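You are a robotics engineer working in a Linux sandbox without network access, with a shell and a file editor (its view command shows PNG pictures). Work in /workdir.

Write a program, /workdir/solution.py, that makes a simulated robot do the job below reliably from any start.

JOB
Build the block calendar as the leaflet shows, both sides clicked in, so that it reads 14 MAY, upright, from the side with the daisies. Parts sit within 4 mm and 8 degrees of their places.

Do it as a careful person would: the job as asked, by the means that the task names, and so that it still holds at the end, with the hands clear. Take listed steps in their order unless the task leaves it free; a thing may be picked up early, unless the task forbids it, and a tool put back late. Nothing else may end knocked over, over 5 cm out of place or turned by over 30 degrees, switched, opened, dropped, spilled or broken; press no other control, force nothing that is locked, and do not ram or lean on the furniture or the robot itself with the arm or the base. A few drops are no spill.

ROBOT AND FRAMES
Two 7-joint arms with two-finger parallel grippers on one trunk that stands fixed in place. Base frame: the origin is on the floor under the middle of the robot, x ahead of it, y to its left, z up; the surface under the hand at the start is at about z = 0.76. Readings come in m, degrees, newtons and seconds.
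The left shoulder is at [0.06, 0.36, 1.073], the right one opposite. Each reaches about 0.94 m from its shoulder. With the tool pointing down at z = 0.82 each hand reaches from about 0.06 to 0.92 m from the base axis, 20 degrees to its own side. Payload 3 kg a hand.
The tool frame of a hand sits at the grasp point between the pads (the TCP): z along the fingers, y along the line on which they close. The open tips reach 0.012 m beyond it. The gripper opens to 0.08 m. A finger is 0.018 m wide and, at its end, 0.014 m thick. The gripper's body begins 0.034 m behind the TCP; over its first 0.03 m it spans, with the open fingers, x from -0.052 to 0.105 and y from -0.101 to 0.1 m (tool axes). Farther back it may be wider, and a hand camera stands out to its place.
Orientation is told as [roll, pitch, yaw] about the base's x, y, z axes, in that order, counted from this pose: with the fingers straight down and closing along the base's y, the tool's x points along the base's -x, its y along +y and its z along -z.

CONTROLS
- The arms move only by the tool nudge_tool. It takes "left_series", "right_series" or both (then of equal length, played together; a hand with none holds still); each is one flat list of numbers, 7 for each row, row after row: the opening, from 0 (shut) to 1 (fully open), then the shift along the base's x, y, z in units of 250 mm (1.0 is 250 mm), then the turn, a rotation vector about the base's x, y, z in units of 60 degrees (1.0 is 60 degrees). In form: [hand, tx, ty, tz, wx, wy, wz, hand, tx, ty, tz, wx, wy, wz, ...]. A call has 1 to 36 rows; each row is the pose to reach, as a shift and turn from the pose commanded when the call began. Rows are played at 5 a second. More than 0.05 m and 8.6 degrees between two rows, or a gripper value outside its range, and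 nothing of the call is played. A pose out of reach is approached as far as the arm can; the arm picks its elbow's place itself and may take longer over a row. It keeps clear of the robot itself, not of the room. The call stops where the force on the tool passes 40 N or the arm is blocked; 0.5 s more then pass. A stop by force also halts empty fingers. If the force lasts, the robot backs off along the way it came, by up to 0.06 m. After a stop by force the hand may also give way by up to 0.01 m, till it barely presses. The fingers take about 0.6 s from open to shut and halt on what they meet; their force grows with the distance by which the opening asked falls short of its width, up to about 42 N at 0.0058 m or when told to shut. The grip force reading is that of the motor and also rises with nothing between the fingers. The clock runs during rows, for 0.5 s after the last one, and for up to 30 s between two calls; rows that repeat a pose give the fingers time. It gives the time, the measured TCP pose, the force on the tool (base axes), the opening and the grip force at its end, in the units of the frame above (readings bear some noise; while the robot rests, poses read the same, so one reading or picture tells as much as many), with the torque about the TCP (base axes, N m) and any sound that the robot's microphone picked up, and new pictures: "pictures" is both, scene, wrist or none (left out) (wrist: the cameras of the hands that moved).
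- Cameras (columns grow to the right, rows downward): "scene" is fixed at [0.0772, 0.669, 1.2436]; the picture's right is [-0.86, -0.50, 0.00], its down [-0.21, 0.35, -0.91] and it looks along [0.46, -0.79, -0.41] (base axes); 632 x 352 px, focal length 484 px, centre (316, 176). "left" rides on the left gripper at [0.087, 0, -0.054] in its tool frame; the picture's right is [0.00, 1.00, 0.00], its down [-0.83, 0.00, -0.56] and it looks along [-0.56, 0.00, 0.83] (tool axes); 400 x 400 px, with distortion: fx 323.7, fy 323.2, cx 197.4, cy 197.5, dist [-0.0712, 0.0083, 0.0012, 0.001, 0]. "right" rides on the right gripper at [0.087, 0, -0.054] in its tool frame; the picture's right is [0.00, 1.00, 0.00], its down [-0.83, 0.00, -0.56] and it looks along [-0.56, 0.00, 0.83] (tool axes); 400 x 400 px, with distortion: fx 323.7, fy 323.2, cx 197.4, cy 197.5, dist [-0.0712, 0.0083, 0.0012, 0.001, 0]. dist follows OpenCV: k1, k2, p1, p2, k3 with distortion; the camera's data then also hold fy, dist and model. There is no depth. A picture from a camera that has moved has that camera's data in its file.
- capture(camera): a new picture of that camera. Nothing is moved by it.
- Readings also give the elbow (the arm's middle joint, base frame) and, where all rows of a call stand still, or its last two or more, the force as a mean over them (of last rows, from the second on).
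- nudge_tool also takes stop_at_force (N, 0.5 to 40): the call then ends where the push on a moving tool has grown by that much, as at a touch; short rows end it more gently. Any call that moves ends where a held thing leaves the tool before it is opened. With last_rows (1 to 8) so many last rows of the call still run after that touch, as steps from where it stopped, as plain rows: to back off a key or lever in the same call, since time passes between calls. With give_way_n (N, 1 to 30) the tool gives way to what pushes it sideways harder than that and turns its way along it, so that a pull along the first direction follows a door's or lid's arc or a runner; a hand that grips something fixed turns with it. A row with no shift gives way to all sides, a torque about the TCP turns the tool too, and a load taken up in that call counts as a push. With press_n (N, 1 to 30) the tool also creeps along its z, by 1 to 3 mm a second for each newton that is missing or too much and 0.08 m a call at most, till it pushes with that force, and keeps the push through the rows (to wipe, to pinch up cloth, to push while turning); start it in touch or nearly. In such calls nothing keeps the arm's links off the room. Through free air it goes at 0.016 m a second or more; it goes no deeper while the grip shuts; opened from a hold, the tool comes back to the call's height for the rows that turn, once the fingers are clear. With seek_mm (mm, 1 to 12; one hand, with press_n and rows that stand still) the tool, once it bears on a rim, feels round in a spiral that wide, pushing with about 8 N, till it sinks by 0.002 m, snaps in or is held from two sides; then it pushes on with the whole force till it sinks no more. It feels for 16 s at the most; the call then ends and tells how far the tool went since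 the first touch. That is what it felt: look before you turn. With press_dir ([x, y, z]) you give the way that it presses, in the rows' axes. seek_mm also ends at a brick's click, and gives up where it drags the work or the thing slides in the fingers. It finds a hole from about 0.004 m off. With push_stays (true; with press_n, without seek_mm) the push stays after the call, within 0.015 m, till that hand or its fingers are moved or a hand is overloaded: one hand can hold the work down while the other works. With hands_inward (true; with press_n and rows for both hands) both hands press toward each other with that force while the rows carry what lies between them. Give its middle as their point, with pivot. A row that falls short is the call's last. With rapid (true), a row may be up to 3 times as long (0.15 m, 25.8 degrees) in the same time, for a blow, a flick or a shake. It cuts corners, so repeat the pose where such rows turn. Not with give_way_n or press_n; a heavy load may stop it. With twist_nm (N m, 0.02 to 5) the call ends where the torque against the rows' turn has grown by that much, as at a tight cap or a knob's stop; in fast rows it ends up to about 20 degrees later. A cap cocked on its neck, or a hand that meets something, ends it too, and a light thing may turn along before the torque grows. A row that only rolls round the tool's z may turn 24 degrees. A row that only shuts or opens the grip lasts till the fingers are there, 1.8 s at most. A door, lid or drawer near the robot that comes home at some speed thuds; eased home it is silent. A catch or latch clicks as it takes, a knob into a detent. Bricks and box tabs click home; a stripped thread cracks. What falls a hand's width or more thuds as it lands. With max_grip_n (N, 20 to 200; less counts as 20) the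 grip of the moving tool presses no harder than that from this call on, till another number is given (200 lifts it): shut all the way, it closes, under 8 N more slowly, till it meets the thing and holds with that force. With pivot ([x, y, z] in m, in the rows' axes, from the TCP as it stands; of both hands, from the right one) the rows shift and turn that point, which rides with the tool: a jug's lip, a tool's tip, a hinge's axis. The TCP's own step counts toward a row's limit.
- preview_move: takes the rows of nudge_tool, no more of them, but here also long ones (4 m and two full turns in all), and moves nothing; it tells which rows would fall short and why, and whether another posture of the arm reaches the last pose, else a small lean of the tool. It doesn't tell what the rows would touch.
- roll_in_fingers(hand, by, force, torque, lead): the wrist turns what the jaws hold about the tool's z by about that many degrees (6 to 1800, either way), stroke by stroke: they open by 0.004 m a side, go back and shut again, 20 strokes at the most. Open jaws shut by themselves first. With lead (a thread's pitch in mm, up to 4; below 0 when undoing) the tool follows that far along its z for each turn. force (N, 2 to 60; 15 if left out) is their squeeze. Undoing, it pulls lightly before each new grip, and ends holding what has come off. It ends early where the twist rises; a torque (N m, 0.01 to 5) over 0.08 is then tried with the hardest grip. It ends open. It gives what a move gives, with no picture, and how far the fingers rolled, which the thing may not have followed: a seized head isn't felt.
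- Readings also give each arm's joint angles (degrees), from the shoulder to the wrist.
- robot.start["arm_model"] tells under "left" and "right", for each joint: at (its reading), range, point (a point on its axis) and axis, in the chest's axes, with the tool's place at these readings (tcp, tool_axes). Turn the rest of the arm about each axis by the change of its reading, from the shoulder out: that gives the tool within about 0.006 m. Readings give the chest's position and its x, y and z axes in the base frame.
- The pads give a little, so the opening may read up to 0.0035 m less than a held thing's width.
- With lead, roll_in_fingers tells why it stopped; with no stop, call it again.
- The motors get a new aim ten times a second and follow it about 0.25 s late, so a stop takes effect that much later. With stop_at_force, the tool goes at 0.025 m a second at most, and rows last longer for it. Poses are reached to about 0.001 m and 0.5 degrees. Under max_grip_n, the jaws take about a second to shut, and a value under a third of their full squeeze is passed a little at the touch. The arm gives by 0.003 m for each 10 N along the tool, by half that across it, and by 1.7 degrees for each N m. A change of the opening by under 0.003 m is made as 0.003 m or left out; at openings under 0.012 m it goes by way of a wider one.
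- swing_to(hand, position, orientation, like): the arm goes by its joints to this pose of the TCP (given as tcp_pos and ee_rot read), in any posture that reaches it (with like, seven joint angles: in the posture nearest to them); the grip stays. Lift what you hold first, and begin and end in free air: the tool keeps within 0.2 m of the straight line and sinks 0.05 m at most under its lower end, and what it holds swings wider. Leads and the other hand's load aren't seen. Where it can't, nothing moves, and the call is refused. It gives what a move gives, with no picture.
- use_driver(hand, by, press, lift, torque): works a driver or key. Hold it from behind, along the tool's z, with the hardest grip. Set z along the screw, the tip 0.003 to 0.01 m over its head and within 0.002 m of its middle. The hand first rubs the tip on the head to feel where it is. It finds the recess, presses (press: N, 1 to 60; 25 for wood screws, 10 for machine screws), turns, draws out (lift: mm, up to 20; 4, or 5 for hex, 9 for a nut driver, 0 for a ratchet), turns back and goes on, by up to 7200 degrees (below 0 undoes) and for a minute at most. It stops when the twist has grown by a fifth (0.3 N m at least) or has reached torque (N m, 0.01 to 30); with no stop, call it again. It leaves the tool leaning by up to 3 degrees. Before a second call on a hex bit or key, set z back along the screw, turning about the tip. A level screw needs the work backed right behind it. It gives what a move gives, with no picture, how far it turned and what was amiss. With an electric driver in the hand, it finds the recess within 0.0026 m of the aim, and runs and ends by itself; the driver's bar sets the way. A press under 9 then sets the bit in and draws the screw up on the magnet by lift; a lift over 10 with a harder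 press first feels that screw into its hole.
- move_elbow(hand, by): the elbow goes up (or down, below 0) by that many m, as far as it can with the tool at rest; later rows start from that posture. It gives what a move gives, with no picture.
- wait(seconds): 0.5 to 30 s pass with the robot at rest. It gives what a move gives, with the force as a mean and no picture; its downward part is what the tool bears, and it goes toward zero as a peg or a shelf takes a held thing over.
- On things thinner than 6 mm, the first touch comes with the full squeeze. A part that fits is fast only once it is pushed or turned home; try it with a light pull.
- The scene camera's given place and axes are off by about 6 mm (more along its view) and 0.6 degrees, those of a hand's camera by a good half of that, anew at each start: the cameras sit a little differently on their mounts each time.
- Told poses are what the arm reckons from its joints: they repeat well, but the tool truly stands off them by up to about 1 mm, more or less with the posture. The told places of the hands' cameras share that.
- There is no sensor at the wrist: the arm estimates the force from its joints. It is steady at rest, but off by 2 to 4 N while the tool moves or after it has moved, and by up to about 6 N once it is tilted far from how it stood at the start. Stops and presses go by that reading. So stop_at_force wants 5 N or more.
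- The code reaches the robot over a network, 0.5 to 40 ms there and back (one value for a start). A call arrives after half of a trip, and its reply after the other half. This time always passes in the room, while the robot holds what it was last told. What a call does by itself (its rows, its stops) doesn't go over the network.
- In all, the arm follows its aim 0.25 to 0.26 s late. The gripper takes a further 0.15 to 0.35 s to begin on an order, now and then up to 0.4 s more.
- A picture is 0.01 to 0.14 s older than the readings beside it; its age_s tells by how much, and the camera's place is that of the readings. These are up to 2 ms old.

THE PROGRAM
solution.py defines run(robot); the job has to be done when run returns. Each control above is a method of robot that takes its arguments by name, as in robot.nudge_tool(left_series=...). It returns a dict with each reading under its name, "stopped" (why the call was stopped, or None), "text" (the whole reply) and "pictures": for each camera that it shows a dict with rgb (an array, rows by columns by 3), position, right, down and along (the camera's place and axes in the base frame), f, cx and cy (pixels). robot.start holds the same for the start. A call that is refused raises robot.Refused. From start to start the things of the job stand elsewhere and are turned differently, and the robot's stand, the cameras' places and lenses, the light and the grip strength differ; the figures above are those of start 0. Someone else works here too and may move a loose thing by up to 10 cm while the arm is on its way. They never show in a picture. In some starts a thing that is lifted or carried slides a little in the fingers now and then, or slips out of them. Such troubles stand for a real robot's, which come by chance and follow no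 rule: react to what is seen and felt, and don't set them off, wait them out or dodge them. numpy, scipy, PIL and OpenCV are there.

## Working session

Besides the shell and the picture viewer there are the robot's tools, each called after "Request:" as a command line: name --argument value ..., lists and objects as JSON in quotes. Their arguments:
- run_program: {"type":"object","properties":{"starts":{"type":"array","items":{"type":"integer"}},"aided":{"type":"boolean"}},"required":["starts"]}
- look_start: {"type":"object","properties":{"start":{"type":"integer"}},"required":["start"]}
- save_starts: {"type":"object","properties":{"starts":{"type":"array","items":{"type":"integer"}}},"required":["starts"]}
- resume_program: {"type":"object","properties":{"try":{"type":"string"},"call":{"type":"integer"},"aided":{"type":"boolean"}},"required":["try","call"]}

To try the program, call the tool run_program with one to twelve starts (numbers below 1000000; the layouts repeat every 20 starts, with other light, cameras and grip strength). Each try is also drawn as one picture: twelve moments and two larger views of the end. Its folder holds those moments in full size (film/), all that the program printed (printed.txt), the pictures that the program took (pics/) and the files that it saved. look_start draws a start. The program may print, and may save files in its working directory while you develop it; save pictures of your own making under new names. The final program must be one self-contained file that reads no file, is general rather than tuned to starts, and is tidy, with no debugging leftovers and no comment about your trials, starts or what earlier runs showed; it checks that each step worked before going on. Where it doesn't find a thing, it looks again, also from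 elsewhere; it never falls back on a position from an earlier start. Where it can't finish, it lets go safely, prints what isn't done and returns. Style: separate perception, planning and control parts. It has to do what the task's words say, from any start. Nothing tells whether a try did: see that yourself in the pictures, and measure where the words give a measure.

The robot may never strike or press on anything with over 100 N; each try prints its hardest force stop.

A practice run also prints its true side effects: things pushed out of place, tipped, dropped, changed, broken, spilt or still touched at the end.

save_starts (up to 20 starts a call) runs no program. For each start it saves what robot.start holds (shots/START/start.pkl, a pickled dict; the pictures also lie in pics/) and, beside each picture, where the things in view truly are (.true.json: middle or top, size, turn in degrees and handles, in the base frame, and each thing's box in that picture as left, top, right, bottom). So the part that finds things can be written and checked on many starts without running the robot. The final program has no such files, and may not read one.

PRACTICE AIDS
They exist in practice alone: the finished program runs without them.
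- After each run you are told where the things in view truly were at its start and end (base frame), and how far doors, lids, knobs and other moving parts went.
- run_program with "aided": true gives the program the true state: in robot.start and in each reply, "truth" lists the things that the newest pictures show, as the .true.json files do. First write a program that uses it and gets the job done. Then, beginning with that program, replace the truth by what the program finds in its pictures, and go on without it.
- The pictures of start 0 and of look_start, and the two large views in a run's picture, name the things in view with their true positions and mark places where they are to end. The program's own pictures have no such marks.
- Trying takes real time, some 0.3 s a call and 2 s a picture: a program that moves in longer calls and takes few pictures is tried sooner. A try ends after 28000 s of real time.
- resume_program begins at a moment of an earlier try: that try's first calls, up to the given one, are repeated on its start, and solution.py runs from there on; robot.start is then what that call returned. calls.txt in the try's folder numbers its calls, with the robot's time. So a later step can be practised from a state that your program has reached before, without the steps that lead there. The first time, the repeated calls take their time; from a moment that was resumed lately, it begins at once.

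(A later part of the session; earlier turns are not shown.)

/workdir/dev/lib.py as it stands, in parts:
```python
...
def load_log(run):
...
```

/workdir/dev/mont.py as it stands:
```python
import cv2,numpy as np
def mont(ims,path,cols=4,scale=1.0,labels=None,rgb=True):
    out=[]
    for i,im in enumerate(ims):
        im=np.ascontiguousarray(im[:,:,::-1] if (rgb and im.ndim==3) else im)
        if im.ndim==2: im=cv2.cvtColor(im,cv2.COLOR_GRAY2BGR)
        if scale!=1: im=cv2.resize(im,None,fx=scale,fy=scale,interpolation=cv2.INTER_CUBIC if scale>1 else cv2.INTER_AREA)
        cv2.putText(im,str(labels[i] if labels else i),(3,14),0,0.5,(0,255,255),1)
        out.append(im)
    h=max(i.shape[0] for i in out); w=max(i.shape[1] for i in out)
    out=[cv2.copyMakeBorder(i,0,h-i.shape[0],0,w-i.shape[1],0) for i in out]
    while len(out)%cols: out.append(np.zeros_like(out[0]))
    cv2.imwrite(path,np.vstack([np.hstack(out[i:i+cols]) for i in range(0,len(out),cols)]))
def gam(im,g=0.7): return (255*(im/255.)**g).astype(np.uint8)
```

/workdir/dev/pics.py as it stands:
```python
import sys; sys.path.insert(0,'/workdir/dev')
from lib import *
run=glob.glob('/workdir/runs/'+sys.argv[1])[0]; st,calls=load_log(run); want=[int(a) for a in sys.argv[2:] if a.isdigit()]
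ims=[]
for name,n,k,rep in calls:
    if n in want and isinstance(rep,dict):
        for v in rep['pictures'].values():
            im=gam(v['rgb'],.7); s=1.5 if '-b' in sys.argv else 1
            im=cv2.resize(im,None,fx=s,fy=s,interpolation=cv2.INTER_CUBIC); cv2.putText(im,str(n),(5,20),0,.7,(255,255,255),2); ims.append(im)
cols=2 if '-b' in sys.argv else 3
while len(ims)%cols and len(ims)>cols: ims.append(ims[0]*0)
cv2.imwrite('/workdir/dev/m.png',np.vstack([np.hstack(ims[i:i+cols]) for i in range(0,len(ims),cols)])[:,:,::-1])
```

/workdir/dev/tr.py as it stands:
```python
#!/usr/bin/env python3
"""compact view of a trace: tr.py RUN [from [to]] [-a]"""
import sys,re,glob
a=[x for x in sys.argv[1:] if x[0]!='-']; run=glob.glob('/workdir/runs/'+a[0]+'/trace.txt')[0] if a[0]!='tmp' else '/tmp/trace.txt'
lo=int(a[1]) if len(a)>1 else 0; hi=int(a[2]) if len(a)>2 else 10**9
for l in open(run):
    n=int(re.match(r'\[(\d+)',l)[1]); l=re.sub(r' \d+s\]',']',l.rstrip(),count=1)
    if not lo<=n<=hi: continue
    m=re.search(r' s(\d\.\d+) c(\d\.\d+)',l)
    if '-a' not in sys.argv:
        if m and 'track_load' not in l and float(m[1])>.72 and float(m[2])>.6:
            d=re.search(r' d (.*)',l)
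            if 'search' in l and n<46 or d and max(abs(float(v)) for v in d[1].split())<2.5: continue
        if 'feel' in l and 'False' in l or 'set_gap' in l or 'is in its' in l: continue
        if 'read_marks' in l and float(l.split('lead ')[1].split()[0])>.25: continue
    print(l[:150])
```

View /workdir/dev/m.png

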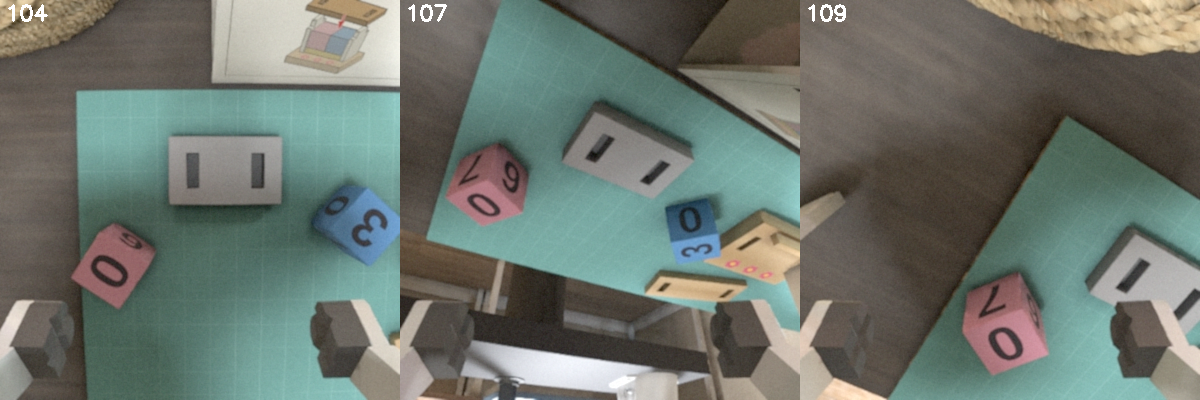

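Request:
run_program --starts '[130,131,132,133,134,135,136,137,138,139]' --aided true

```text
start 130: the program ran to its end; ended at 584 s after 301 calls; force stops 0; side effects: none; picture: runs/049_start130/film.png
truly, at the start (base frame, m): green month bar middle [0.695, -0.359, 0.772], turned -56.0 degrees; orange month bar middle [0.59, -0.115, 0.772], turned -93.0 degrees; yellow month bar middle [0.717, -0.249, 0.772], turned -153.0 degrees; pink date cube middle [0.59, 0.049, 0.785], turned -73.0 degrees; blue date cube middle [0.646, -0.069, 0.785], turned 151.0 degrees; calendar roof middle [0.609, -0.277, 0.771], turned 105.0 degrees; calendar side middle [0.765, 0.133, 0.809], turned -90.0 degrees; calendar side middle [0.765, 0.087, 0.809], turned -90.0 degrees; teal work board middle [0.695, -0.09, 0.77], turned -90.0 degrees; calendar plinth middle [0.727, -0.09, 0.78], turned -90.0 degrees; calendar leaflet middle [0.926, -0.091, 0.893], turned -90.0 degrees; lilac crystal pen middle [0.955, 0.248, 0.774], turned 85.0 degrees; white pencil middle [0.975, 0.236, 0.774], turned 83.0 degrees; lemon print bag clip lever middle [0.928, 0.332, 0.781], turned to -0.0 degrees (shut 0.0, open 20.0); black twin marker middle [0.986, 0.224, 0.775], turned 83.0 degrees; teal highlighter middle [0.979, 0.279, 0.776], turned 82.0 degrees
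truly, at the end (base frame, m): yellow month bar middle [0.724, -0.076, 0.788], turned -90.0 degrees; pink date cube middle [0.738, -0.056, 0.813], turned -90.0 degrees; blue date cube middle [0.738, -0.095, 0.813], turned -90.0 degrees; calendar roof middle [0.736, -0.075, 0.842], turned 90.0 degrees; calendar side middle [0.736, -0.033, 0.811], turned -90.0 degrees; calendar side middle [0.736, -0.118, 0.811], turned -90.0 degrees
truly, parts that move: lemon print bag clip lever turns from 0 (shut) to 20 (open) degrees: -0 at the start, -0 to -0 on the way, -0 at the end; label maker power key slides from 0 (shut) to 2 (open) mm: -0 at the start, -0 to -0 on the way, -0 at the end; label maker print key slides from 0 (shut) to 2 (open) mm: -0 at the start, -0 to -0 on the way, -0 at the end; label maker space key slides from 0 (shut) to 2 (open) mm: -0 at the start, -0 to -0 on the way, -0 at the end; top right drawer cabinet drawer slides from 0 (shut) to 315 (open) mm: 0 at the start, 0 to 0 on the way, 0 at the end; grey floral bag clip lever turns from 0 (shut) to 20 (open) degrees: -0 at the start, -0 to -0 on the way, -0 at the end; embosser lever turns from -22 (shut) to 2 (open) degrees: -22 at the start, -22 to -22 on the way, -22 at the end; second right drawer cabinet drawer slides from 0 (shut) to 315 (open) mm: 0 at the start, 0 to 0 on the way, 0 at the end
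[300] The calendar is built and reads 14 MAY.

start 131: the program ran to its end; ended at 698 s after 366 calls; force stops 0; side effects: none; picture: runs/049_start131/film.png
truly, at the start (base frame, m): green month bar middle [0.489, -0.289, 0.772], turned 38.0 degrees; orange month bar middle [0.595, -0.246, 0.772], turned -105.0 degrees; yellow month bar middle [0.555, -0.178, 0.772], turned -168.0 degrees; pink date cube middle [0.544, 0.237, 0.785], turned 60.0 degrees; blue date cube middle [0.466, 0.07, 0.785], turned 126.0 degrees; calendar roof middle [0.47, -0.09, 0.771], turned -90.0 degrees; calendar side middle [0.615, 0.183, 0.809], turned -90.0 degrees; calendar side middle [0.615, 0.137, 0.809], turned -90.0 degrees; box lid middle [0.77, -0.41, 0.857], turned -90.0 degrees; gift box middle [0.77, -0.41, 0.808], turned -90.0 degrees; calendar plinth middle [0.577, -0.04, 0.78], turned -90.0 degrees; blue card offcut middle [0.81, -0.27, 0.76], turned -28.0 degrees; long marker cap middle [0.771, 0.282, 0.775], turned 83.0 degrees; teal work board middle [0.545, -0.04, 0.77], turned -90.0 degrees; calendar leaflet middle [0.776, -0.041, 0.893], turned -90.0 degrees; lilac crystal pen middle [0.805, 0.298, 0.774], turned 85.0 degrees
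truly, at the end (base frame, m): yellow month bar middle [0.578, -0.035, 0.788], turned -90.0 degrees; pink date cube middle [0.592, -0.015, 0.813], turned -90.0 degrees; blue date cube middle [0.59, -0.054, 0.813], turned -90.0 degrees; calendar roof middle [0.59, -0.034, 0.842], turned -90.0 degrees; calendar side middle [0.59, 0.008, 0.811], turned -90.0 degrees; calendar side middle [0.59, -0.077, 0.811], turned -90.0 degrees; box lid middle [0.77, -0.41, 0.857], turned -90.0 degrees; floral pocket mirror middle [0.741, 0.505, 0.765], turned -130.0 degrees; gift box middle [0.77, -0.41, 0.808], turned -90.0 degrees
truly, parts that move: lemon print bag clip lever turns from 0 (shut) to 20 (open) degrees: -0 at the start, -0 to -0 on the way, -0 at the end; top right drawer cabinet drawer slides from 0 (shut) to 315 (open) mm: 0 at the start, 0 to 0 on the way, 0 at the end; biscuit clip lever turns from 0 (shut) to 16 (open) degrees: -0 at the start, -0 to -0 on the way, -0 at the end; second right drawer cabinet drawer slides from 0 (shut) to 315 (open) mm: 0 at the start, 0 to 0 on the way, 0 at the end; third right drawer cabinet drawer slides from 0 (shut) to 315 (open) mm: 0 at the start, 0 to 0 on the way, 0 at the end; embosser lever turns from -22 (shut) to 2 (open) degrees: -22 at the start, -22 to -22 on the way, -22 at the end
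[365] The calendar is built and reads 14 MAY.

start 132: the program ran to its end; ended at 634 s after 320 calls; force stops 0; side effects: none; picture: runs/049_start132/film.png
truly, at the start (base frame, m): green month bar middle [0.795, -0.183, 0.766], turned -88.0 degrees; orange month bar middle [0.56, 0.129, 0.772], turned 113.0 degrees; yellow month bar middle [0.668, -0.03, 0.772], turned -42.0 degrees; pink date cube middle [0.608, 0.367, 0.785], turned -92.0 degrees; blue date cube middle [0.703, 0.205, 0.785], turned -111.0 degrees; calendar roof middle [0.579, -0.19, 0.771], turned 98.0 degrees; calendar side middle [0.715, 0.333, 0.809], turned -90.0 degrees; calendar side middle [0.715, 0.287, 0.809], turned -90.0 degrees; box lid middle [0.87, -0.26, 0.857], turned -90.0 degrees; teal work board middle [0.645, 0.11, 0.77], turned -90.0 degrees; calendar plinth middle [0.677, 0.11, 0.78], turned -90.0 degrees; gift box middle [0.87, -0.26, 0.808], turned -90.0 degrees; calendar leaflet middle [0.876, 0.109, 0.893], turned -90.0 degrees; blue card offcut middle [0.91, -0.121, 0.76], turned -28.0 degrees; lilac crystal pen middle [0.905, 0.448, 0.774], turned 85.0 degrees; white pencil middle [0.925, 0.437, 0.774], turned 83.0 degrees
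truly, at the end (base frame, m): yellow month bar middle [0.68, 0.114, 0.788], turned -91.0 degrees; pink date cube middle [0.692, 0.134, 0.813], turned -91.0 degrees; blue date cube middle [0.692, 0.096, 0.813], turned -91.0 degrees; calendar roof middle [0.692, 0.115, 0.842], turned 89.0 degrees; calendar side middle [0.693, 0.157, 0.811], turned -91.0 degrees; calendar side middle [0.692, 0.072, 0.811], turned -90.0 degrees
truly, parts that move: embosser lever turns from -22 (shut) to 2 (open) degrees: -22 at the start, -22 to -22 on the way, -22 at the end; lemon print bag clip lever turns from 0 (shut) to 20 (open) degrees: -0 at the start, -0 to -0 on the way, -0 at the end; top right drawer cabinet drawer slides from 0 (shut) to 315 (open) mm: 0 at the start, 0 to 0 on the way, 0 at the end; second right drawer cabinet drawer slides from 0 (shut) to 315 (open) mm: 0 at the start, 0 to 0 on the way, 0 at the end; biscuit clip lever turns from 0 (shut) to 16 (open) degrees: -0 at the start, -0 to -0 on the way, -0 at the end
[319] The calendar is built and reads 14 MAY.

start 133: the program ran to its end; ended at 2392 s after 983 calls; force stops 0; side effects: none; picture: runs/049_start133/film.png
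truly, at the start (base frame, m): green month bar middle [0.63, -0.26, 0.772], turned -105.0 degrees; orange month bar middle [0.668, -0.004, 0.772], turned -13.0 degrees; yellow month bar middle [0.779, -0.228, 0.772], turned 21.0 degrees; pink date cube middle [0.633, 0.068, 0.785], turned -89.0 degrees; blue date cube middle [0.733, 0.149, 0.785], turned -89.0 degrees; calendar roof middle [0.67, -0.09, 0.771], turned -90.0 degrees; calendar side middle [0.815, 0.183, 0.809], turned -90.0 degrees; calendar side middle [0.815, 0.137, 0.809], turned -90.0 degrees; teal work board middle [0.745, -0.04, 0.77], turned -90.0 degrees; calendar plinth middle [0.777, -0.04, 0.78], turned -90.0 degrees
truly, at the end (base frame, m): green month bar middle [0.63, -0.26, 0.772], turned -105.0 degrees; orange month bar middle [0.668, -0.004, 0.772], turned -13.0 degrees; yellow month bar middle [0.779, -0.228, 0.772], turned 21.0 degrees; pink date cube middle [0.633, 0.068, 0.785], turned -89.0 degrees; blue date cube middle [0.733, 0.149, 0.785], turned -89.0 degrees; calendar roof middle [0.67, -0.09, 0.771], turned -90.0 degrees; calendar side middle [0.815, 0.183, 0.809], turned -90.0 degrees
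truly, parts that move: lemon print bag clip lever turns from 0 (shut) to 20 (open) degrees: -0 at the start, -0 to -0 on the way, -0 at the end; label maker print key slides from 0 (shut) to 2 (open) mm: -0 at the start, -0 to -0 on the way, -0 at the end; label maker space key slides from 0 (shut) to 2 (open) mm: -0 at the start, -0 to -0 on the way, -0 at the end; top right drawer cabinet drawer slides from 0 (shut) to 315 (open) mm: 0 at the start, 0 to 0 on the way, 0 at the end; grey floral bag clip lever turns from 0 (shut) to 20 (open) degrees: -0 at the start, -0 to -0 on the way, -0 at the end; embosser lever turns from -22 (shut) to 2 (open) degrees: -22 at the start, -22 to -22 on the way, -22 at the end; correction tape supply reel turns from 0 (shut) to 360 (open) degrees: -0 at the start, -0 to -0 on the way, -0 at the end; blue pocket notebook cover turns from 0 (shut) to 175 (open) degrees: -0 at the start, -0 to -0 on the way, -0 at the end
[982] Not finished, as the right side isn't seen well enough. Not in place: right side, left side, green bar, orange bar, yellow bar, pink cube, blue cube, roof.

start 134: the program ran to its end; ended at 552 s after 274 calls; force stops 0; side effects: none; picture: runs/049_start134/film.png
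truly, at the start (base frame, m): green month bar middle [0.615, -0.264, 0.772], turned 175.0 degrees; orange month bar middle [0.608, -0.145, 0.772], turned 32.0 degrees; yellow month bar middle [0.505, -0.277, 0.772], turned -140.0 degrees; pink date cube middle [0.461, 0.279, 0.785], turned 161.0 degrees; blue date cube middle [0.582, 0.12, 0.785], turned 81.0 degrees; calendar roof middle [0.478, -0.079, 0.771], turned 68.0 degrees; calendar side middle [0.615, 0.233, 0.809], turned -90.0 degrees; calendar side middle [0.615, 0.187, 0.809], turned -90.0 degrees; box lid middle [0.77, -0.36, 0.857], turned -90.0 degrees; calendar plinth middle [0.577, 0.01, 0.78], turned -90.0 degrees; teal work board middle [0.545, 0.01, 0.77], turned -90.0 degrees; calendar leaflet middle [0.776, 0.009, 0.893], turned -90.0 degrees; gift box middle [0.77, -0.36, 0.808], turned -90.0 degrees; blue card offcut middle [0.81, -0.22, 0.76], turned -28.0 degrees; lilac crystal pen middle [0.805, 0.348, 0.774], turned 85.0 degrees; white pencil middle [0.825, 0.337, 0.774], turned 83.0 degrees
truly, at the end (base frame, m): yellow month bar middle [0.584, 0.001, 0.788], turned -89.0 degrees; pink date cube middle [0.597, 0.02, 0.813], turned -89.0 degrees; blue date cube middle [0.598, -0.018, 0.813], turned -89.0 degrees; calendar roof middle [0.595, 0.001, 0.842], turned 91.0 degrees; calendar side middle [0.595, 0.044, 0.811], turned -89.0 degrees; calendar side middle [0.597, -0.042, 0.811], turned -89.0 degrees; box lid middle [0.77, -0.36, 0.857], turned -90.0 degrees
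truly, parts that move: embosser lever turns from -22 (shut) to 2 (open) degrees: -22 at the start, -22 to -22 on the way, -22 at the end; lemon print bag clip lever turns from 0 (shut) to 20 (open) degrees: -0 at the start, -0 to -0 on the way, -0 at the end; top right drawer cabinet drawer slides from 0 (shut) to 315 (open) mm: 0 at the start, 0 to 0 on the way, 0 at the end; biscuit clip lever turns from 0 (shut) to 16 (open) degrees: -0 at the start, -0 to -0 on the way, -0 at the end; second right drawer cabinet drawer slides from 0 (shut) to 315 (open) mm: 0 at the start, 0 to 0 on the way, 0 at the end; third right drawer cabinet drawer slides from 0 (shut) to 315 (open) mm: 0 at the start, 0 to 0 on the way, 0 at the end
[273] The calendar is built and reads 14 MAY.

start 135: the program ran to its end; ended at 965 s after 509 calls; force stops 0; side effects: none; picture: runs/049_start135/film.png
truly, at the start (base frame, m): green month bar middle [0.533, -0.161, 0.772], turned 61.0 degrees; orange month bar middle [0.545, -0.03, 0.772], turned 18.0 degrees; yellow month bar middle [0.418, 0.025, 0.772], turned -93.0 degrees; pink date cube middle [0.562, 0.266, 0.785], turned 90.0 degrees; blue date cube middle [0.475, 0.252, 0.785], turned 122.0 degrees; calendar roof middle [0.47, 0.06, 0.771], turned -90.0 degrees; calendar side middle [0.615, 0.333, 0.809], turned -90.0 degrees; calendar side middle [0.615, 0.287, 0.809], turned -90.0 degrees; box lid middle [0.77, -0.26, 0.857], turned -90.0 degrees; calendar leaflet middle [0.776, 0.109, 0.893], turned -90.0 degrees; calendar plinth middle [0.577, 0.11, 0.78], turned -90.0 degrees; teal work board middle [0.545, 0.11, 0.77], turned -90.0 degrees; gift box middle [0.77, -0.26, 0.808], turned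 -90.0 degrees; blue card offcut middle [0.81, -0.12, 0.76], turned -28.0 degrees
truly, at the end (base frame, m): yellow month bar middle [0.573, 0.115, 0.788], turned -89.0 degrees; pink date cube middle [0.584, 0.135, 0.813], turned -89.0 degrees; blue date cube middle [0.586, 0.095, 0.813], turned -88.0 degrees; calendar roof middle [0.586, 0.115, 0.842], turned -89.0 degrees; calendar side middle [0.584, 0.158, 0.811], turned -89.0 degrees; calendar side middle [0.587, 0.072, 0.811], turned 91.0 degrees; grey floral bag clip lever middle [0.77, 0.568, 0.781], turned to -0.0 degrees (shut 0.0, open 20.0); lemon print bag clip lever middle [0.778, 0.532, 0.781], turned to -0.0 degrees (shut 0.0, open 20.0)
truly, parts that move: lemon print bag clip lever turns from 0 (shut) to 20 (open) degrees: -0 at the start, -0 to -0 on the way, -0 at the end; top right drawer cabinet drawer slides from 0 (shut) to 315 (open) mm: 0 at the start, 0 to 0 on the way, 0 at the end; embosser lever turns from -22 (shut) to 2 (open) degrees: -22 at the start, -22 to -22 on the way, -22 at the end; grey floral bag clip lever turns from 0 (shut) to 20 (open) degrees: -0 at the start, -0 to -0 on the way, -0 at the end; second right drawer cabinet drawer slides from 0 (shut) to 315 (open) mm: 0 at the start, 0 to 0 on the way, 0 at the end; biscuit clip lever turns from 0 (shut) to 16 (open) degrees: -0 at the start, -0 to -0 on the way, -0 at the end; correction tape supply reel turns from 0 (shut) to 360 (open) degrees: -0 at the start, -0 to -0 on the way, -0 at the end
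[508] The calendar is built and reads 14 MAY.

start 136: the program ran to its end; ended at 805 s after 414 calls; force stops 0; side effects: none; picture: runs/049_start136/film.png
truly, at the start (base frame, m): green month bar middle [0.447, -0.179, 0.772], turned -81.0 degrees; orange month bar middle [0.512, 0.017, 0.772], turned 100.0 degrees; yellow month bar middle [0.579, -0.195, 0.772], turned 135.0 degrees; pink date cube middle [0.557, 0.392, 0.785], turned -43.0 degrees; blue date cube middle [0.585, -0.01, 0.785], turned 130.0 degrees; calendar roof middle [0.47, 0.134, 0.771], turned -127.0 degrees; calendar side middle [0.615, 0.333, 0.809], turned -90.0 degrees; calendar side middle [0.615, 0.287, 0.809], turned -90.0 degrees; box lid middle [0.77, -0.26, 0.857], turned -90.0 degrees; gift box middle [0.77, -0.26, 0.808], turned -90.0 degrees; calendar plinth middle [0.577, 0.11, 0.78], turned -90.0 degrees; teal work board middle [0.545, 0.11, 0.77], turned -90.0 degrees; calendar leaflet middle [0.776, 0.109, 0.893], turned -90.0 degrees; blue card offcut middle [0.81, -0.12, 0.76], turned -28.0 degrees; embosser lever middle [0.94, -0.16, 0.822], turned to -22.0 degrees (shut -22.0, open 2.0); wooden weighing block middle [0.97, -0.288, 0.8], turned -90.0 degrees
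truly, at the end (base frame, m): green month bar middle [0.607, 0.105, 0.788], turned -86.0 degrees; orange month bar middle [0.594, 0.104, 0.788], turned 94.0 degrees; yellow month bar middle [0.582, 0.103, 0.788], turned -86.0 degrees; blue date cube middle [0.597, 0.085, 0.813], turned -86.0 degrees; calendar side middle [0.597, 0.062, 0.811], turned -86.0 degrees; lemon print bag clip lever middle [0.778, 0.532, 0.781], turned to -0.0 degrees (shut 0.0, open 20.0)
truly, parts that move: embosser lever turns from -22 (shut) to 2 (open) degrees: -22 at the start, -22 to -22 on the way, -22 at the end; lemon print bag clip lever turns from 0 (shut) to 20 (open) degrees: -0 at the start, -0 to -0 on the way, -0 at the end; top right drawer cabinet drawer slides from 0 (shut) to 315 (open) mm: 0 at the start, 0 to 0 on the way, 0 at the end; second right drawer cabinet drawer slides from 0 (shut) to 315 (open) mm: 0 at the start, 0 to 0 on the way, 0 at the end; third right drawer cabinet drawer slides from 0 (shut) to 315 (open) mm: 0 at the start, 0 to 0 on the way, 0 at the end; biscuit clip lever turns from 0 (shut) to 16 (open) degrees: -0 at the start, -0 to -0 on the way, -0 at the end
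[413] The calendar is built and reads 14 MAY.

start 137: the program ran to its end; ended at 685 s after 344 calls; force stops 0; side effects: none; picture: runs/049_start137/film.png
truly, at the start (base frame, m): green month bar middle [0.463, -0.151, 0.772], turned -116.0 degrees; orange month bar middle [0.614, -0.03, 0.772], turned 46.0 degrees; yellow month bar middle [0.612, -0.196, 0.772], turned -162.0 degrees; pink date cube middle [0.442, 0.254, 0.785], turned -12.0 degrees; blue date cube middle [0.462, 0.366, 0.785], turned 40.0 degrees; calendar roof middle [0.47, 0.06, 0.771], turned -90.0 degrees; calendar side middle [0.615, 0.333, 0.809], turned -90.0 degrees; calendar side middle [0.615, 0.287, 0.809], turned -90.0 degrees; calendar plinth middle [0.577, 0.11, 0.78], turned -90.0 degrees; teal work board middle [0.545, 0.11, 0.77], turned -90.0 degrees; box lid middle [0.77, -0.26, 0.857], turned -90.0 degrees; calendar leaflet middle [0.776, 0.109, 0.893], turned -90.0 degrees; gift box middle [0.77, -0.26, 0.808], turned -90.0 degrees; blue card offcut middle [0.81, -0.12, 0.76], turned -28.0 degrees; long marker cap middle [0.771, 0.432, 0.775], turned 83.0 degrees; lemon print bag clip lever middle [0.778, 0.532, 0.781], turned to -0.0 degrees (shut 0.0, open 20.0)
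truly, at the end (base frame, m): green month bar middle [0.605, 0.11, 0.788], turned -89.0 degrees; orange month bar middle [0.593, 0.11, 0.788], turned 91.0 degrees; yellow month bar middle [0.58, 0.11, 0.788], turned -89.0 degrees; pink date cube middle [0.592, 0.13, 0.813], turned -89.0 degrees; blue date cube middle [0.592, 0.091, 0.813], turned -89.0 degrees; calendar roof middle [0.592, 0.111, 0.842], turned -89.0 degrees; calendar side middle [0.592, 0.153, 0.811], turned 91.0 degrees; calendar side middle [0.594, 0.068, 0.811], turned -89.0 degrees; lemon print bag clip lever middle [0.778, 0.532, 0.781], turned to -0.0 degrees (shut 0.0, open 20.0)
truly, parts that move: lemon print bag clip lever turns from 0 (shut) to 20 (open) degrees: -0 at the start, -0 to -0 on the way, -0 at the end; top right drawer cabinet drawer slides from 0 (shut) to 315 (open) mm: 0 at the start, 0 to 0 on the way, 0 at the end; biscuit clip lever turns from 0 (shut) to 16 (open) degrees: -0 at the start, -0 to -0 on the way, -0 at the end; second right drawer cabinet drawer slides from 0 (shut) to 315 (open) mm: 0 at the start, 0 to 0 on the way, 0 at the end; third right drawer cabinet drawer slides from 0 (shut) to 315 (open) mm: 0 at the start, 0 to 0 on the way, 0 at the end
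[343] The calendar is built and reads 14 MAY.

start 138: the program ran to its end; ended at 658 s after 331 calls; force stops 0; side effects: none; picture: runs/049_start138/film.png
truly, at the start (base frame, m): green month bar middle [0.602, -0.037, 0.772], turned 31.0 degrees; orange month bar middle [0.759, -0.068, 0.772], turned 94.0 degrees; yellow month bar middle [0.691, -0.169, 0.772], turned 15.0 degrees; pink date cube middle [0.569, 0.329, 0.785], turned 161.0 degrees; blue date cube middle [0.714, -0.034, 0.785], turned -165.0 degrees; calendar roof middle [0.6, 0.196, 0.771], turned -28.0 degrees; calendar side middle [0.715, 0.283, 0.809], turned -90.0 degrees; calendar side middle [0.715, 0.237, 0.809], turned -90.0 degrees; box lid middle [0.87, -0.31, 0.857], turned -90.0 degrees; gift box middle [0.87, -0.31, 0.808], turned -90.0 degrees; blue card offcut middle [0.91, -0.171, 0.76], turned -28.0 degrees; calendar plinth middle [0.677, 0.06, 0.78], turned -90.0 degrees; teal work board middle [0.645, 0.06, 0.77], turned -90.0 degrees; calendar leaflet middle [0.876, 0.059, 0.893], turned -90.0 degrees
truly, at the end (base frame, m): orange month bar middle [0.693, 0.068, 0.788], turned 89.0 degrees; yellow month bar middle [0.68, 0.068, 0.788], turned -91.0 degrees; pink date cube middle [0.693, 0.087, 0.813], turned -90.0 degrees; blue date cube middle [0.693, 0.048, 0.813], turned -90.0 degrees; calendar roof middle [0.693, 0.068, 0.842], turned -91.0 degrees; calendar side middle [0.693, 0.11, 0.811], turned -90.0 degrees; calendar side middle [0.692, 0.025, 0.811], turned -91.0 degrees
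truly, parts that move: lemon print bag clip lever turns from 0 (shut) to 20 (open) degrees: -0 at the start, -0 to -0 on the way, -0 at the end; top right drawer cabinet drawer slides from 0 (shut) to 315 (open) mm: 0 at the start, 0 to 0 on the way, 0 at the end; embosser lever turns from -22 (shut) to 2 (open) degrees: -22 at the start, -22 to -22 on the way, -22 at the end; second right drawer cabinet drawer slides from 0 (shut) to 315 (open) mm: 0 at the start, 0 to 0 on the way, 0 at the end; grey floral bag clip lever turns from 0 (shut) to 20 (open) degrees: -0 at the start, -0 to -0 on the way, -0 at the end
[330] The calendar is built and reads 14 MAY.

start 139: the program ran to its end; ended at 1659 s after 821 calls; force stops 0; side effects: none; picture: runs/049_start139/film.png
truly, at the start (base frame, m): green month bar middle [0.638, -0.077, 0.772], turned -113.0 degrees; orange month bar middle [0.696, -0.249, 0.772], turned -83.0 degrees; yellow month bar middle [0.568, 0.11, 0.772], turned 10.0 degrees; pink date cube middle [0.543, 0.192, 0.785], turned -83.0 degrees; blue date cube middle [0.697, 0.335, 0.785], turned -55.0 degrees; calendar roof middle [0.57, 0.01, 0.771], turned -90.0 degrees; calendar side middle [0.715, 0.283, 0.809], turned -90.0 degrees; calendar side middle [0.715, 0.237, 0.809], turned -90.0 degrees; calendar plinth middle [0.677, 0.06, 0.78], turned -90.0 degrees; teal work board middle [0.645, 0.06, 0.77], turned -90.0 degrees
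truly, at the end (base frame, m): calendar roof middle [0.719, 0.05, 0.842], turned -87.0 degrees
truly, parts that move: label maker print key slides from 0 (shut) to 2 (open) mm: -0 at the start, -0 to -0 on the way, -0 at the end; top right drawer cabinet drawer slides from 0 (shut) to 315 (open) mm: 0 at the start, 0 to 0 on the way, 0 at the end; grey floral bag clip lever turns from 0 (shut) to 20 (open) degrees: -0 at the start, -0 to -0 on the way, -0 at the end; biscuit clip lever turns from 0 (shut) to 16 (open) degrees: -0 at the start, -0 to -0 on the way, -0 at the end; crystal pen top turns from 0 (shut) to 180 (open) degrees: -0 at the start, -0 to -0 on the way, -0 at the end; lemon print bag clip lever turns from 0 (shut) to 20 (open) degrees: -0 at the start, -0 to -0 on the way, -0 at the end; floral notebook cover turns from 0 (shut) to 185 (open) degrees: -0 at the start, -0 to -0 on the way, -0 at the end; tie-dye memo pad cover turns from 0 (shut) to 190 (open) degrees: -0 at the start, -0 to -0 on the way, -0 at the end
[820] The calendar is built and reads 14 MAY.
```

```bash
cd /workdir; python3 dev/sum.py '049_*' | cut -c1-900; python3 dev/tr.py 049_start133 56 110 | cut -c1-190 | head -50
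```

```text
049_start134 274 |  yell 0.4/0 pink 1.5/0 blue 1.8/0 cale 1.0/0 | *246 roof slip; 
049_start130 301 |  yell 0.4/0 pink 2.1/0 blue 2.1/0 cale 1.0/0 | 
049_start138 331 |  yell 0.4/0 pink 0.9/1 blue 1.5/1 cale 1.0/0 | *102 green bar slip; *259 blue cube slip; 
049_start132 320 |  yell 1.1/0 pink 0.7/0 blue 0.8/0 cale 0.1/0 | *157 orange bar slip; *205 yellow bar slip; 294 roof slip; 
049_start131 366 |  yell 1.1/0 pink 2.1/0 blue 0.8/0 cale 0.0/0 | *58 right side slip; *122 green bar slip; *172 orange bar slip; *222 yellow bar slip; *272 pink cube slip; *313 blue cube slip; 
049_start137 344 |  yell 0.7/0 pink 0.9/0 blue 1.5/0 cale 1.3/0 | *80 left side slip; 154 green bar isn't where it was; 
049_start136 414 |  yell 0.8/0 pink 1.5/0 blue 1.8/0 cale 0.4/0 | *66 right side slip; *111 left side slip; 136 left side had to be slid free; 146 left side slip x2; *241 green bar slip; 277 there is no way to move green bar; 
049_start135 509 |  yell 0.4/0 pink 0.9/0 blue 1.1/1 cale 1.0/0 | *63 right side slip; 150 left side slip; 231 no hand gets a view; *248 orange bar slip; 441 roof slip x3; 
049_start139 821 |  yell 0.4/0 pink 2.1/0 blue 0.5/0 cale 0.6/0 | *62 right side slip; 191 right side doesn't go down into its place x2; 458 left side had to be slid free; *470 left side slip; *548 green bar slip; 586 orange bar isn't where it was; *652 yellow bar slip; *702 pink cube slip; *757 blue cube slip; *794 roof slip; 
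049_start133 983 |  yell 188.8/111 pink 178.2/1 blue 216.7/1 cale 144.1/0 | *59 right side slip; 124 right side isn't seen well enough x12; 982 Not finished, as right side isn't seen well enough. Not in place: right side, left side, green bar, orange bar, yellow bar, pink cube, blue cube, roof; 
[59] CHAOS dropped right side travel [ 0.786 -0.084  0.898]
[59] >> Trying again: the right side slipped out of the fingers.
[63] track right side s0.28 c0.08 v0.90 n17 d 1.5 -5.8 0.1 -0.0 0.0 -0.5
[70] track pink cube s0.46 c0.81 v1.00 n33 d 3.5 0.3 -0.3 0.4 -1.1 3.7
[70] search pink cube s0.81 c0.98 v1.00 n39 dbt0.07 at [0.634 0.066 0.784]
[70] search right side s0.34 c0.86 v0.93 n28 dbt0.00 at [0.808 0.139 0.807]
[70] search right side s0.34 c0.86 v0.93 n28 dbt0.00 at [0.808 0.139 0.807]
[77] search right side s0.85 c0.88 v1.00 n26 dbt0.28 at [ 0.906 -0.303  0.763]
[77] hunt right side lead [ 0.906 -0.302  0.764]
[80] track right side s0.38 c0.61 v1.00 n24 d -8.0 -4.3 0.1 -0.0 -0.0 -4.5
[81] track right side s0.38 c0.60 v1.00 n24 d -8.0 -4.2 0.1 -0.0 -0.0 -4.7
[81] track right side s0.41 c0.65 v1.00 n99 d -0.0 0.0 -0.2 -0.2 -0.1 0.0
[81] track right side s0.38 c0.61 v1.00 n47 d -8.0 -4.3 0.1 -0.0 -0.0 -4.6
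[81] search_tumbled right side s0.38 c0.61 v1.00 n47 dbt0.11 n=2 at [ 0.898 -0.306  0.764] tilt 0 d -8.0 -4.3 0.1 -0.0 -0.0 -4.6
[82] track right side s0.35 c0.60 v1.00 n24 d -8.0 -4.2 0.1 -0.0 -0.0 -4.7
[82] track right side s0.58 c0.66 v0.97 n105 d 0.2 -0.9 1.6 -3.4 -0.2 0.6
[82] track right side s0.38 c0.60 v1.00 n71 d -8.0 -4.3 0.2 -0.0 -0.0 -4.7
[82] search_tumbled right side s0.58 c0.66 v0.97 n105 dbt0.11 n=3 at [ 0.888 -0.248  0.808] tilt 21 d -18.4 54.3 44.0 53.9 -65.3 -59.8
[84] search yellow bar s0.86 c0.74 v0.29 n8 dbt0.04 at [ 0.784 -0.227  0.772]
[84] search green bar s0.65 c0.43 v0.45 n7 dbt0.04 at [ 0.623 -0.233  0.772]
[97] track pink cube s0.32 c0.95 v1.00 n47 d -4.5 1.0 -0.1 0.0 -0.0 11.6
[97] search pink cube s0.71 c0.99 v1.00 n47 dbt0.02 at [0.634 0.067 0.785]
[97] search right side s0.64 c0.71 v1.00 n19 dbt0.24 at [0.819 0.154 0.784]
[97] search right side s0.64 c0.71 v1.00 n19 dbt0.24 at [0.819 0.154 0.784]
[97] hunt right side lead [0.819 0.154 0.784]
[99] track right side s0.38 c0.63 v1.00 n25 d 5.1 2.5 -0.1 -0.6 0.8 6.5
[101] track right side s0.26 c0.52 v1.00 n29 d -0.3 1.3 -0.3 -0.6 0.9 1.8
[101] track right side s0.63 c0.85 v1.00 n56 d 0.1 -0.5 -0.1 -0.7 -0.0 -0.6
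[101] track right side s0.35 c0.60 v1.00 n57 d 5.2 1.1 -0.1 -0.6 0.8 2.3
[101] search_tumbled right side s0.63 c0.85 v1.00 n56 dbt0.16 n=2 at [0.859 0.121 0.793] tilt 52 d 40.6 -33.0 9.7 -21.1 49.6 -42.6
[103] search roof s0.57 c0.89 v0.74 n25 dbt0.29 at [ 0.775 -0.025  0.786]
[103] track right side s0.10 c0.47 v0.49 n16 d 0.2 0.7 -0.3 -0.6 0.9 3.5
[103] track right side s0.50 c0.71 v0.88 n56 d -0.1 1.1 -2.4 1.2 -2.3 -1.2
[103] track right side s0.26 c0.53 v1.00 n72 d 2.5 1.1 -0.2 -0.6 0.8 2.2
[103] search_tumbled right side s0.50 c0.71 v0.88 n56 dbt0.39 n=3 at [0.873 0.091 0.779] tilt 41 d 54.0 -63.1 -4.9 41.7 35.3 91.7
[110] track pink cube s0.58 c0.95 v0.93 n12 d -6.6 -0.9 2.5 -11.9 0.9 1.7
[110] search right side s0.53 c0.86 v0.53 n4 dbt0.26 at [ 0.905 -0.277  0.763]
[110] search right side s0.53 c0.86 v0.53 n4 dbt0.26 at [ 0.905 -0.277  0.763]
```

```bash
cd /workdir; python3 - <<'E'
import sys; sys.path.insert(0,'dev')
from lib import *
st,calls=load_log('runs/049_start133')
seen={}
for name,n,k,rep in calls:
    if name=='capture' and n>55:
        for t in rep.get('truth',[]):
            if 'side' in t['name']: seen.setdefault(tuple(t['centre']),[]).append(n)
for k,v in seen.items(): print(k,v[:12],len(v))
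for name,n,k,rep in calls:
    if 54<=n<=61 and name!='note': print(n,name,rep['t'],rep['left_tcp_pos'],rep['left_ee_rot'],rep['right_tcp_pos'],rep['left_finger_gap'],rep['right_finger_gap'],rep.get('heard'))
E
python3 dev/pics.py 049_start133 61 62 63 64 65 66 67 68 69 70 71 72 73 74 75 76 77 78
```

```text
(0.815, 0.183, 0.809) [63, 64, 66, 68, 70, 73, 75, 77, 80, 81, 82, 84] 400
(0.234, 0.019, 0.05) [63, 64, 66, 68, 70, 73, 75, 77, 80, 81, 82, 84] 400
54 nudge_tool 107.0 [0.8154, 0.1368, 0.835] [-0.2, -22.0, 0.9] [0.42, -0.52, 1.05] 0.0079 0.0801 None
55 nudge_tool 109.1 [0.8154, 0.1372, 0.8748] [-0.2, -22.0, 0.9] [0.42, -0.52, 1.05] 0.0079 0.0801 None
56 nudge_tool 112.6 [0.7904, -0.0503, 0.9017] [-0.3, -22.2, 0.0] [0.4199, -0.5202, 1.05] 0.0079 0.0801 None
57 nudge_tool 113.9 [0.7857, -0.0835, 0.8977] [0.1, -21.9, -0.1] [0.42, -0.52, 1.0501] 0.02 0.0801 None
58 nudge_tool 115.0 [0.7857, -0.0835, 0.8977] [0.1, -21.9, -0.1] [0.4201, -0.5199, 1.05] 0.0 0.0801 thud
59 nudge_tool 116.0 [0.7857, -0.0836, 0.8978] [0.1, -21.9, -0.1] [0.4201, -0.5199, 1.05] 0.0 0.0801 None
60 nudge_tool 117.5 [0.7857, -0.0836, 0.8978] [0.1, -21.9, -0.1] [0.42, -0.5199, 1.05] 0.0801 0.0801 None
61 nudge_tool 118.5 [0.7857, -0.0836, 0.8978] [0.1, -21.9, -0.1] [0.42, -0.52, 1.05] 0.0801 0.0801 None
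```

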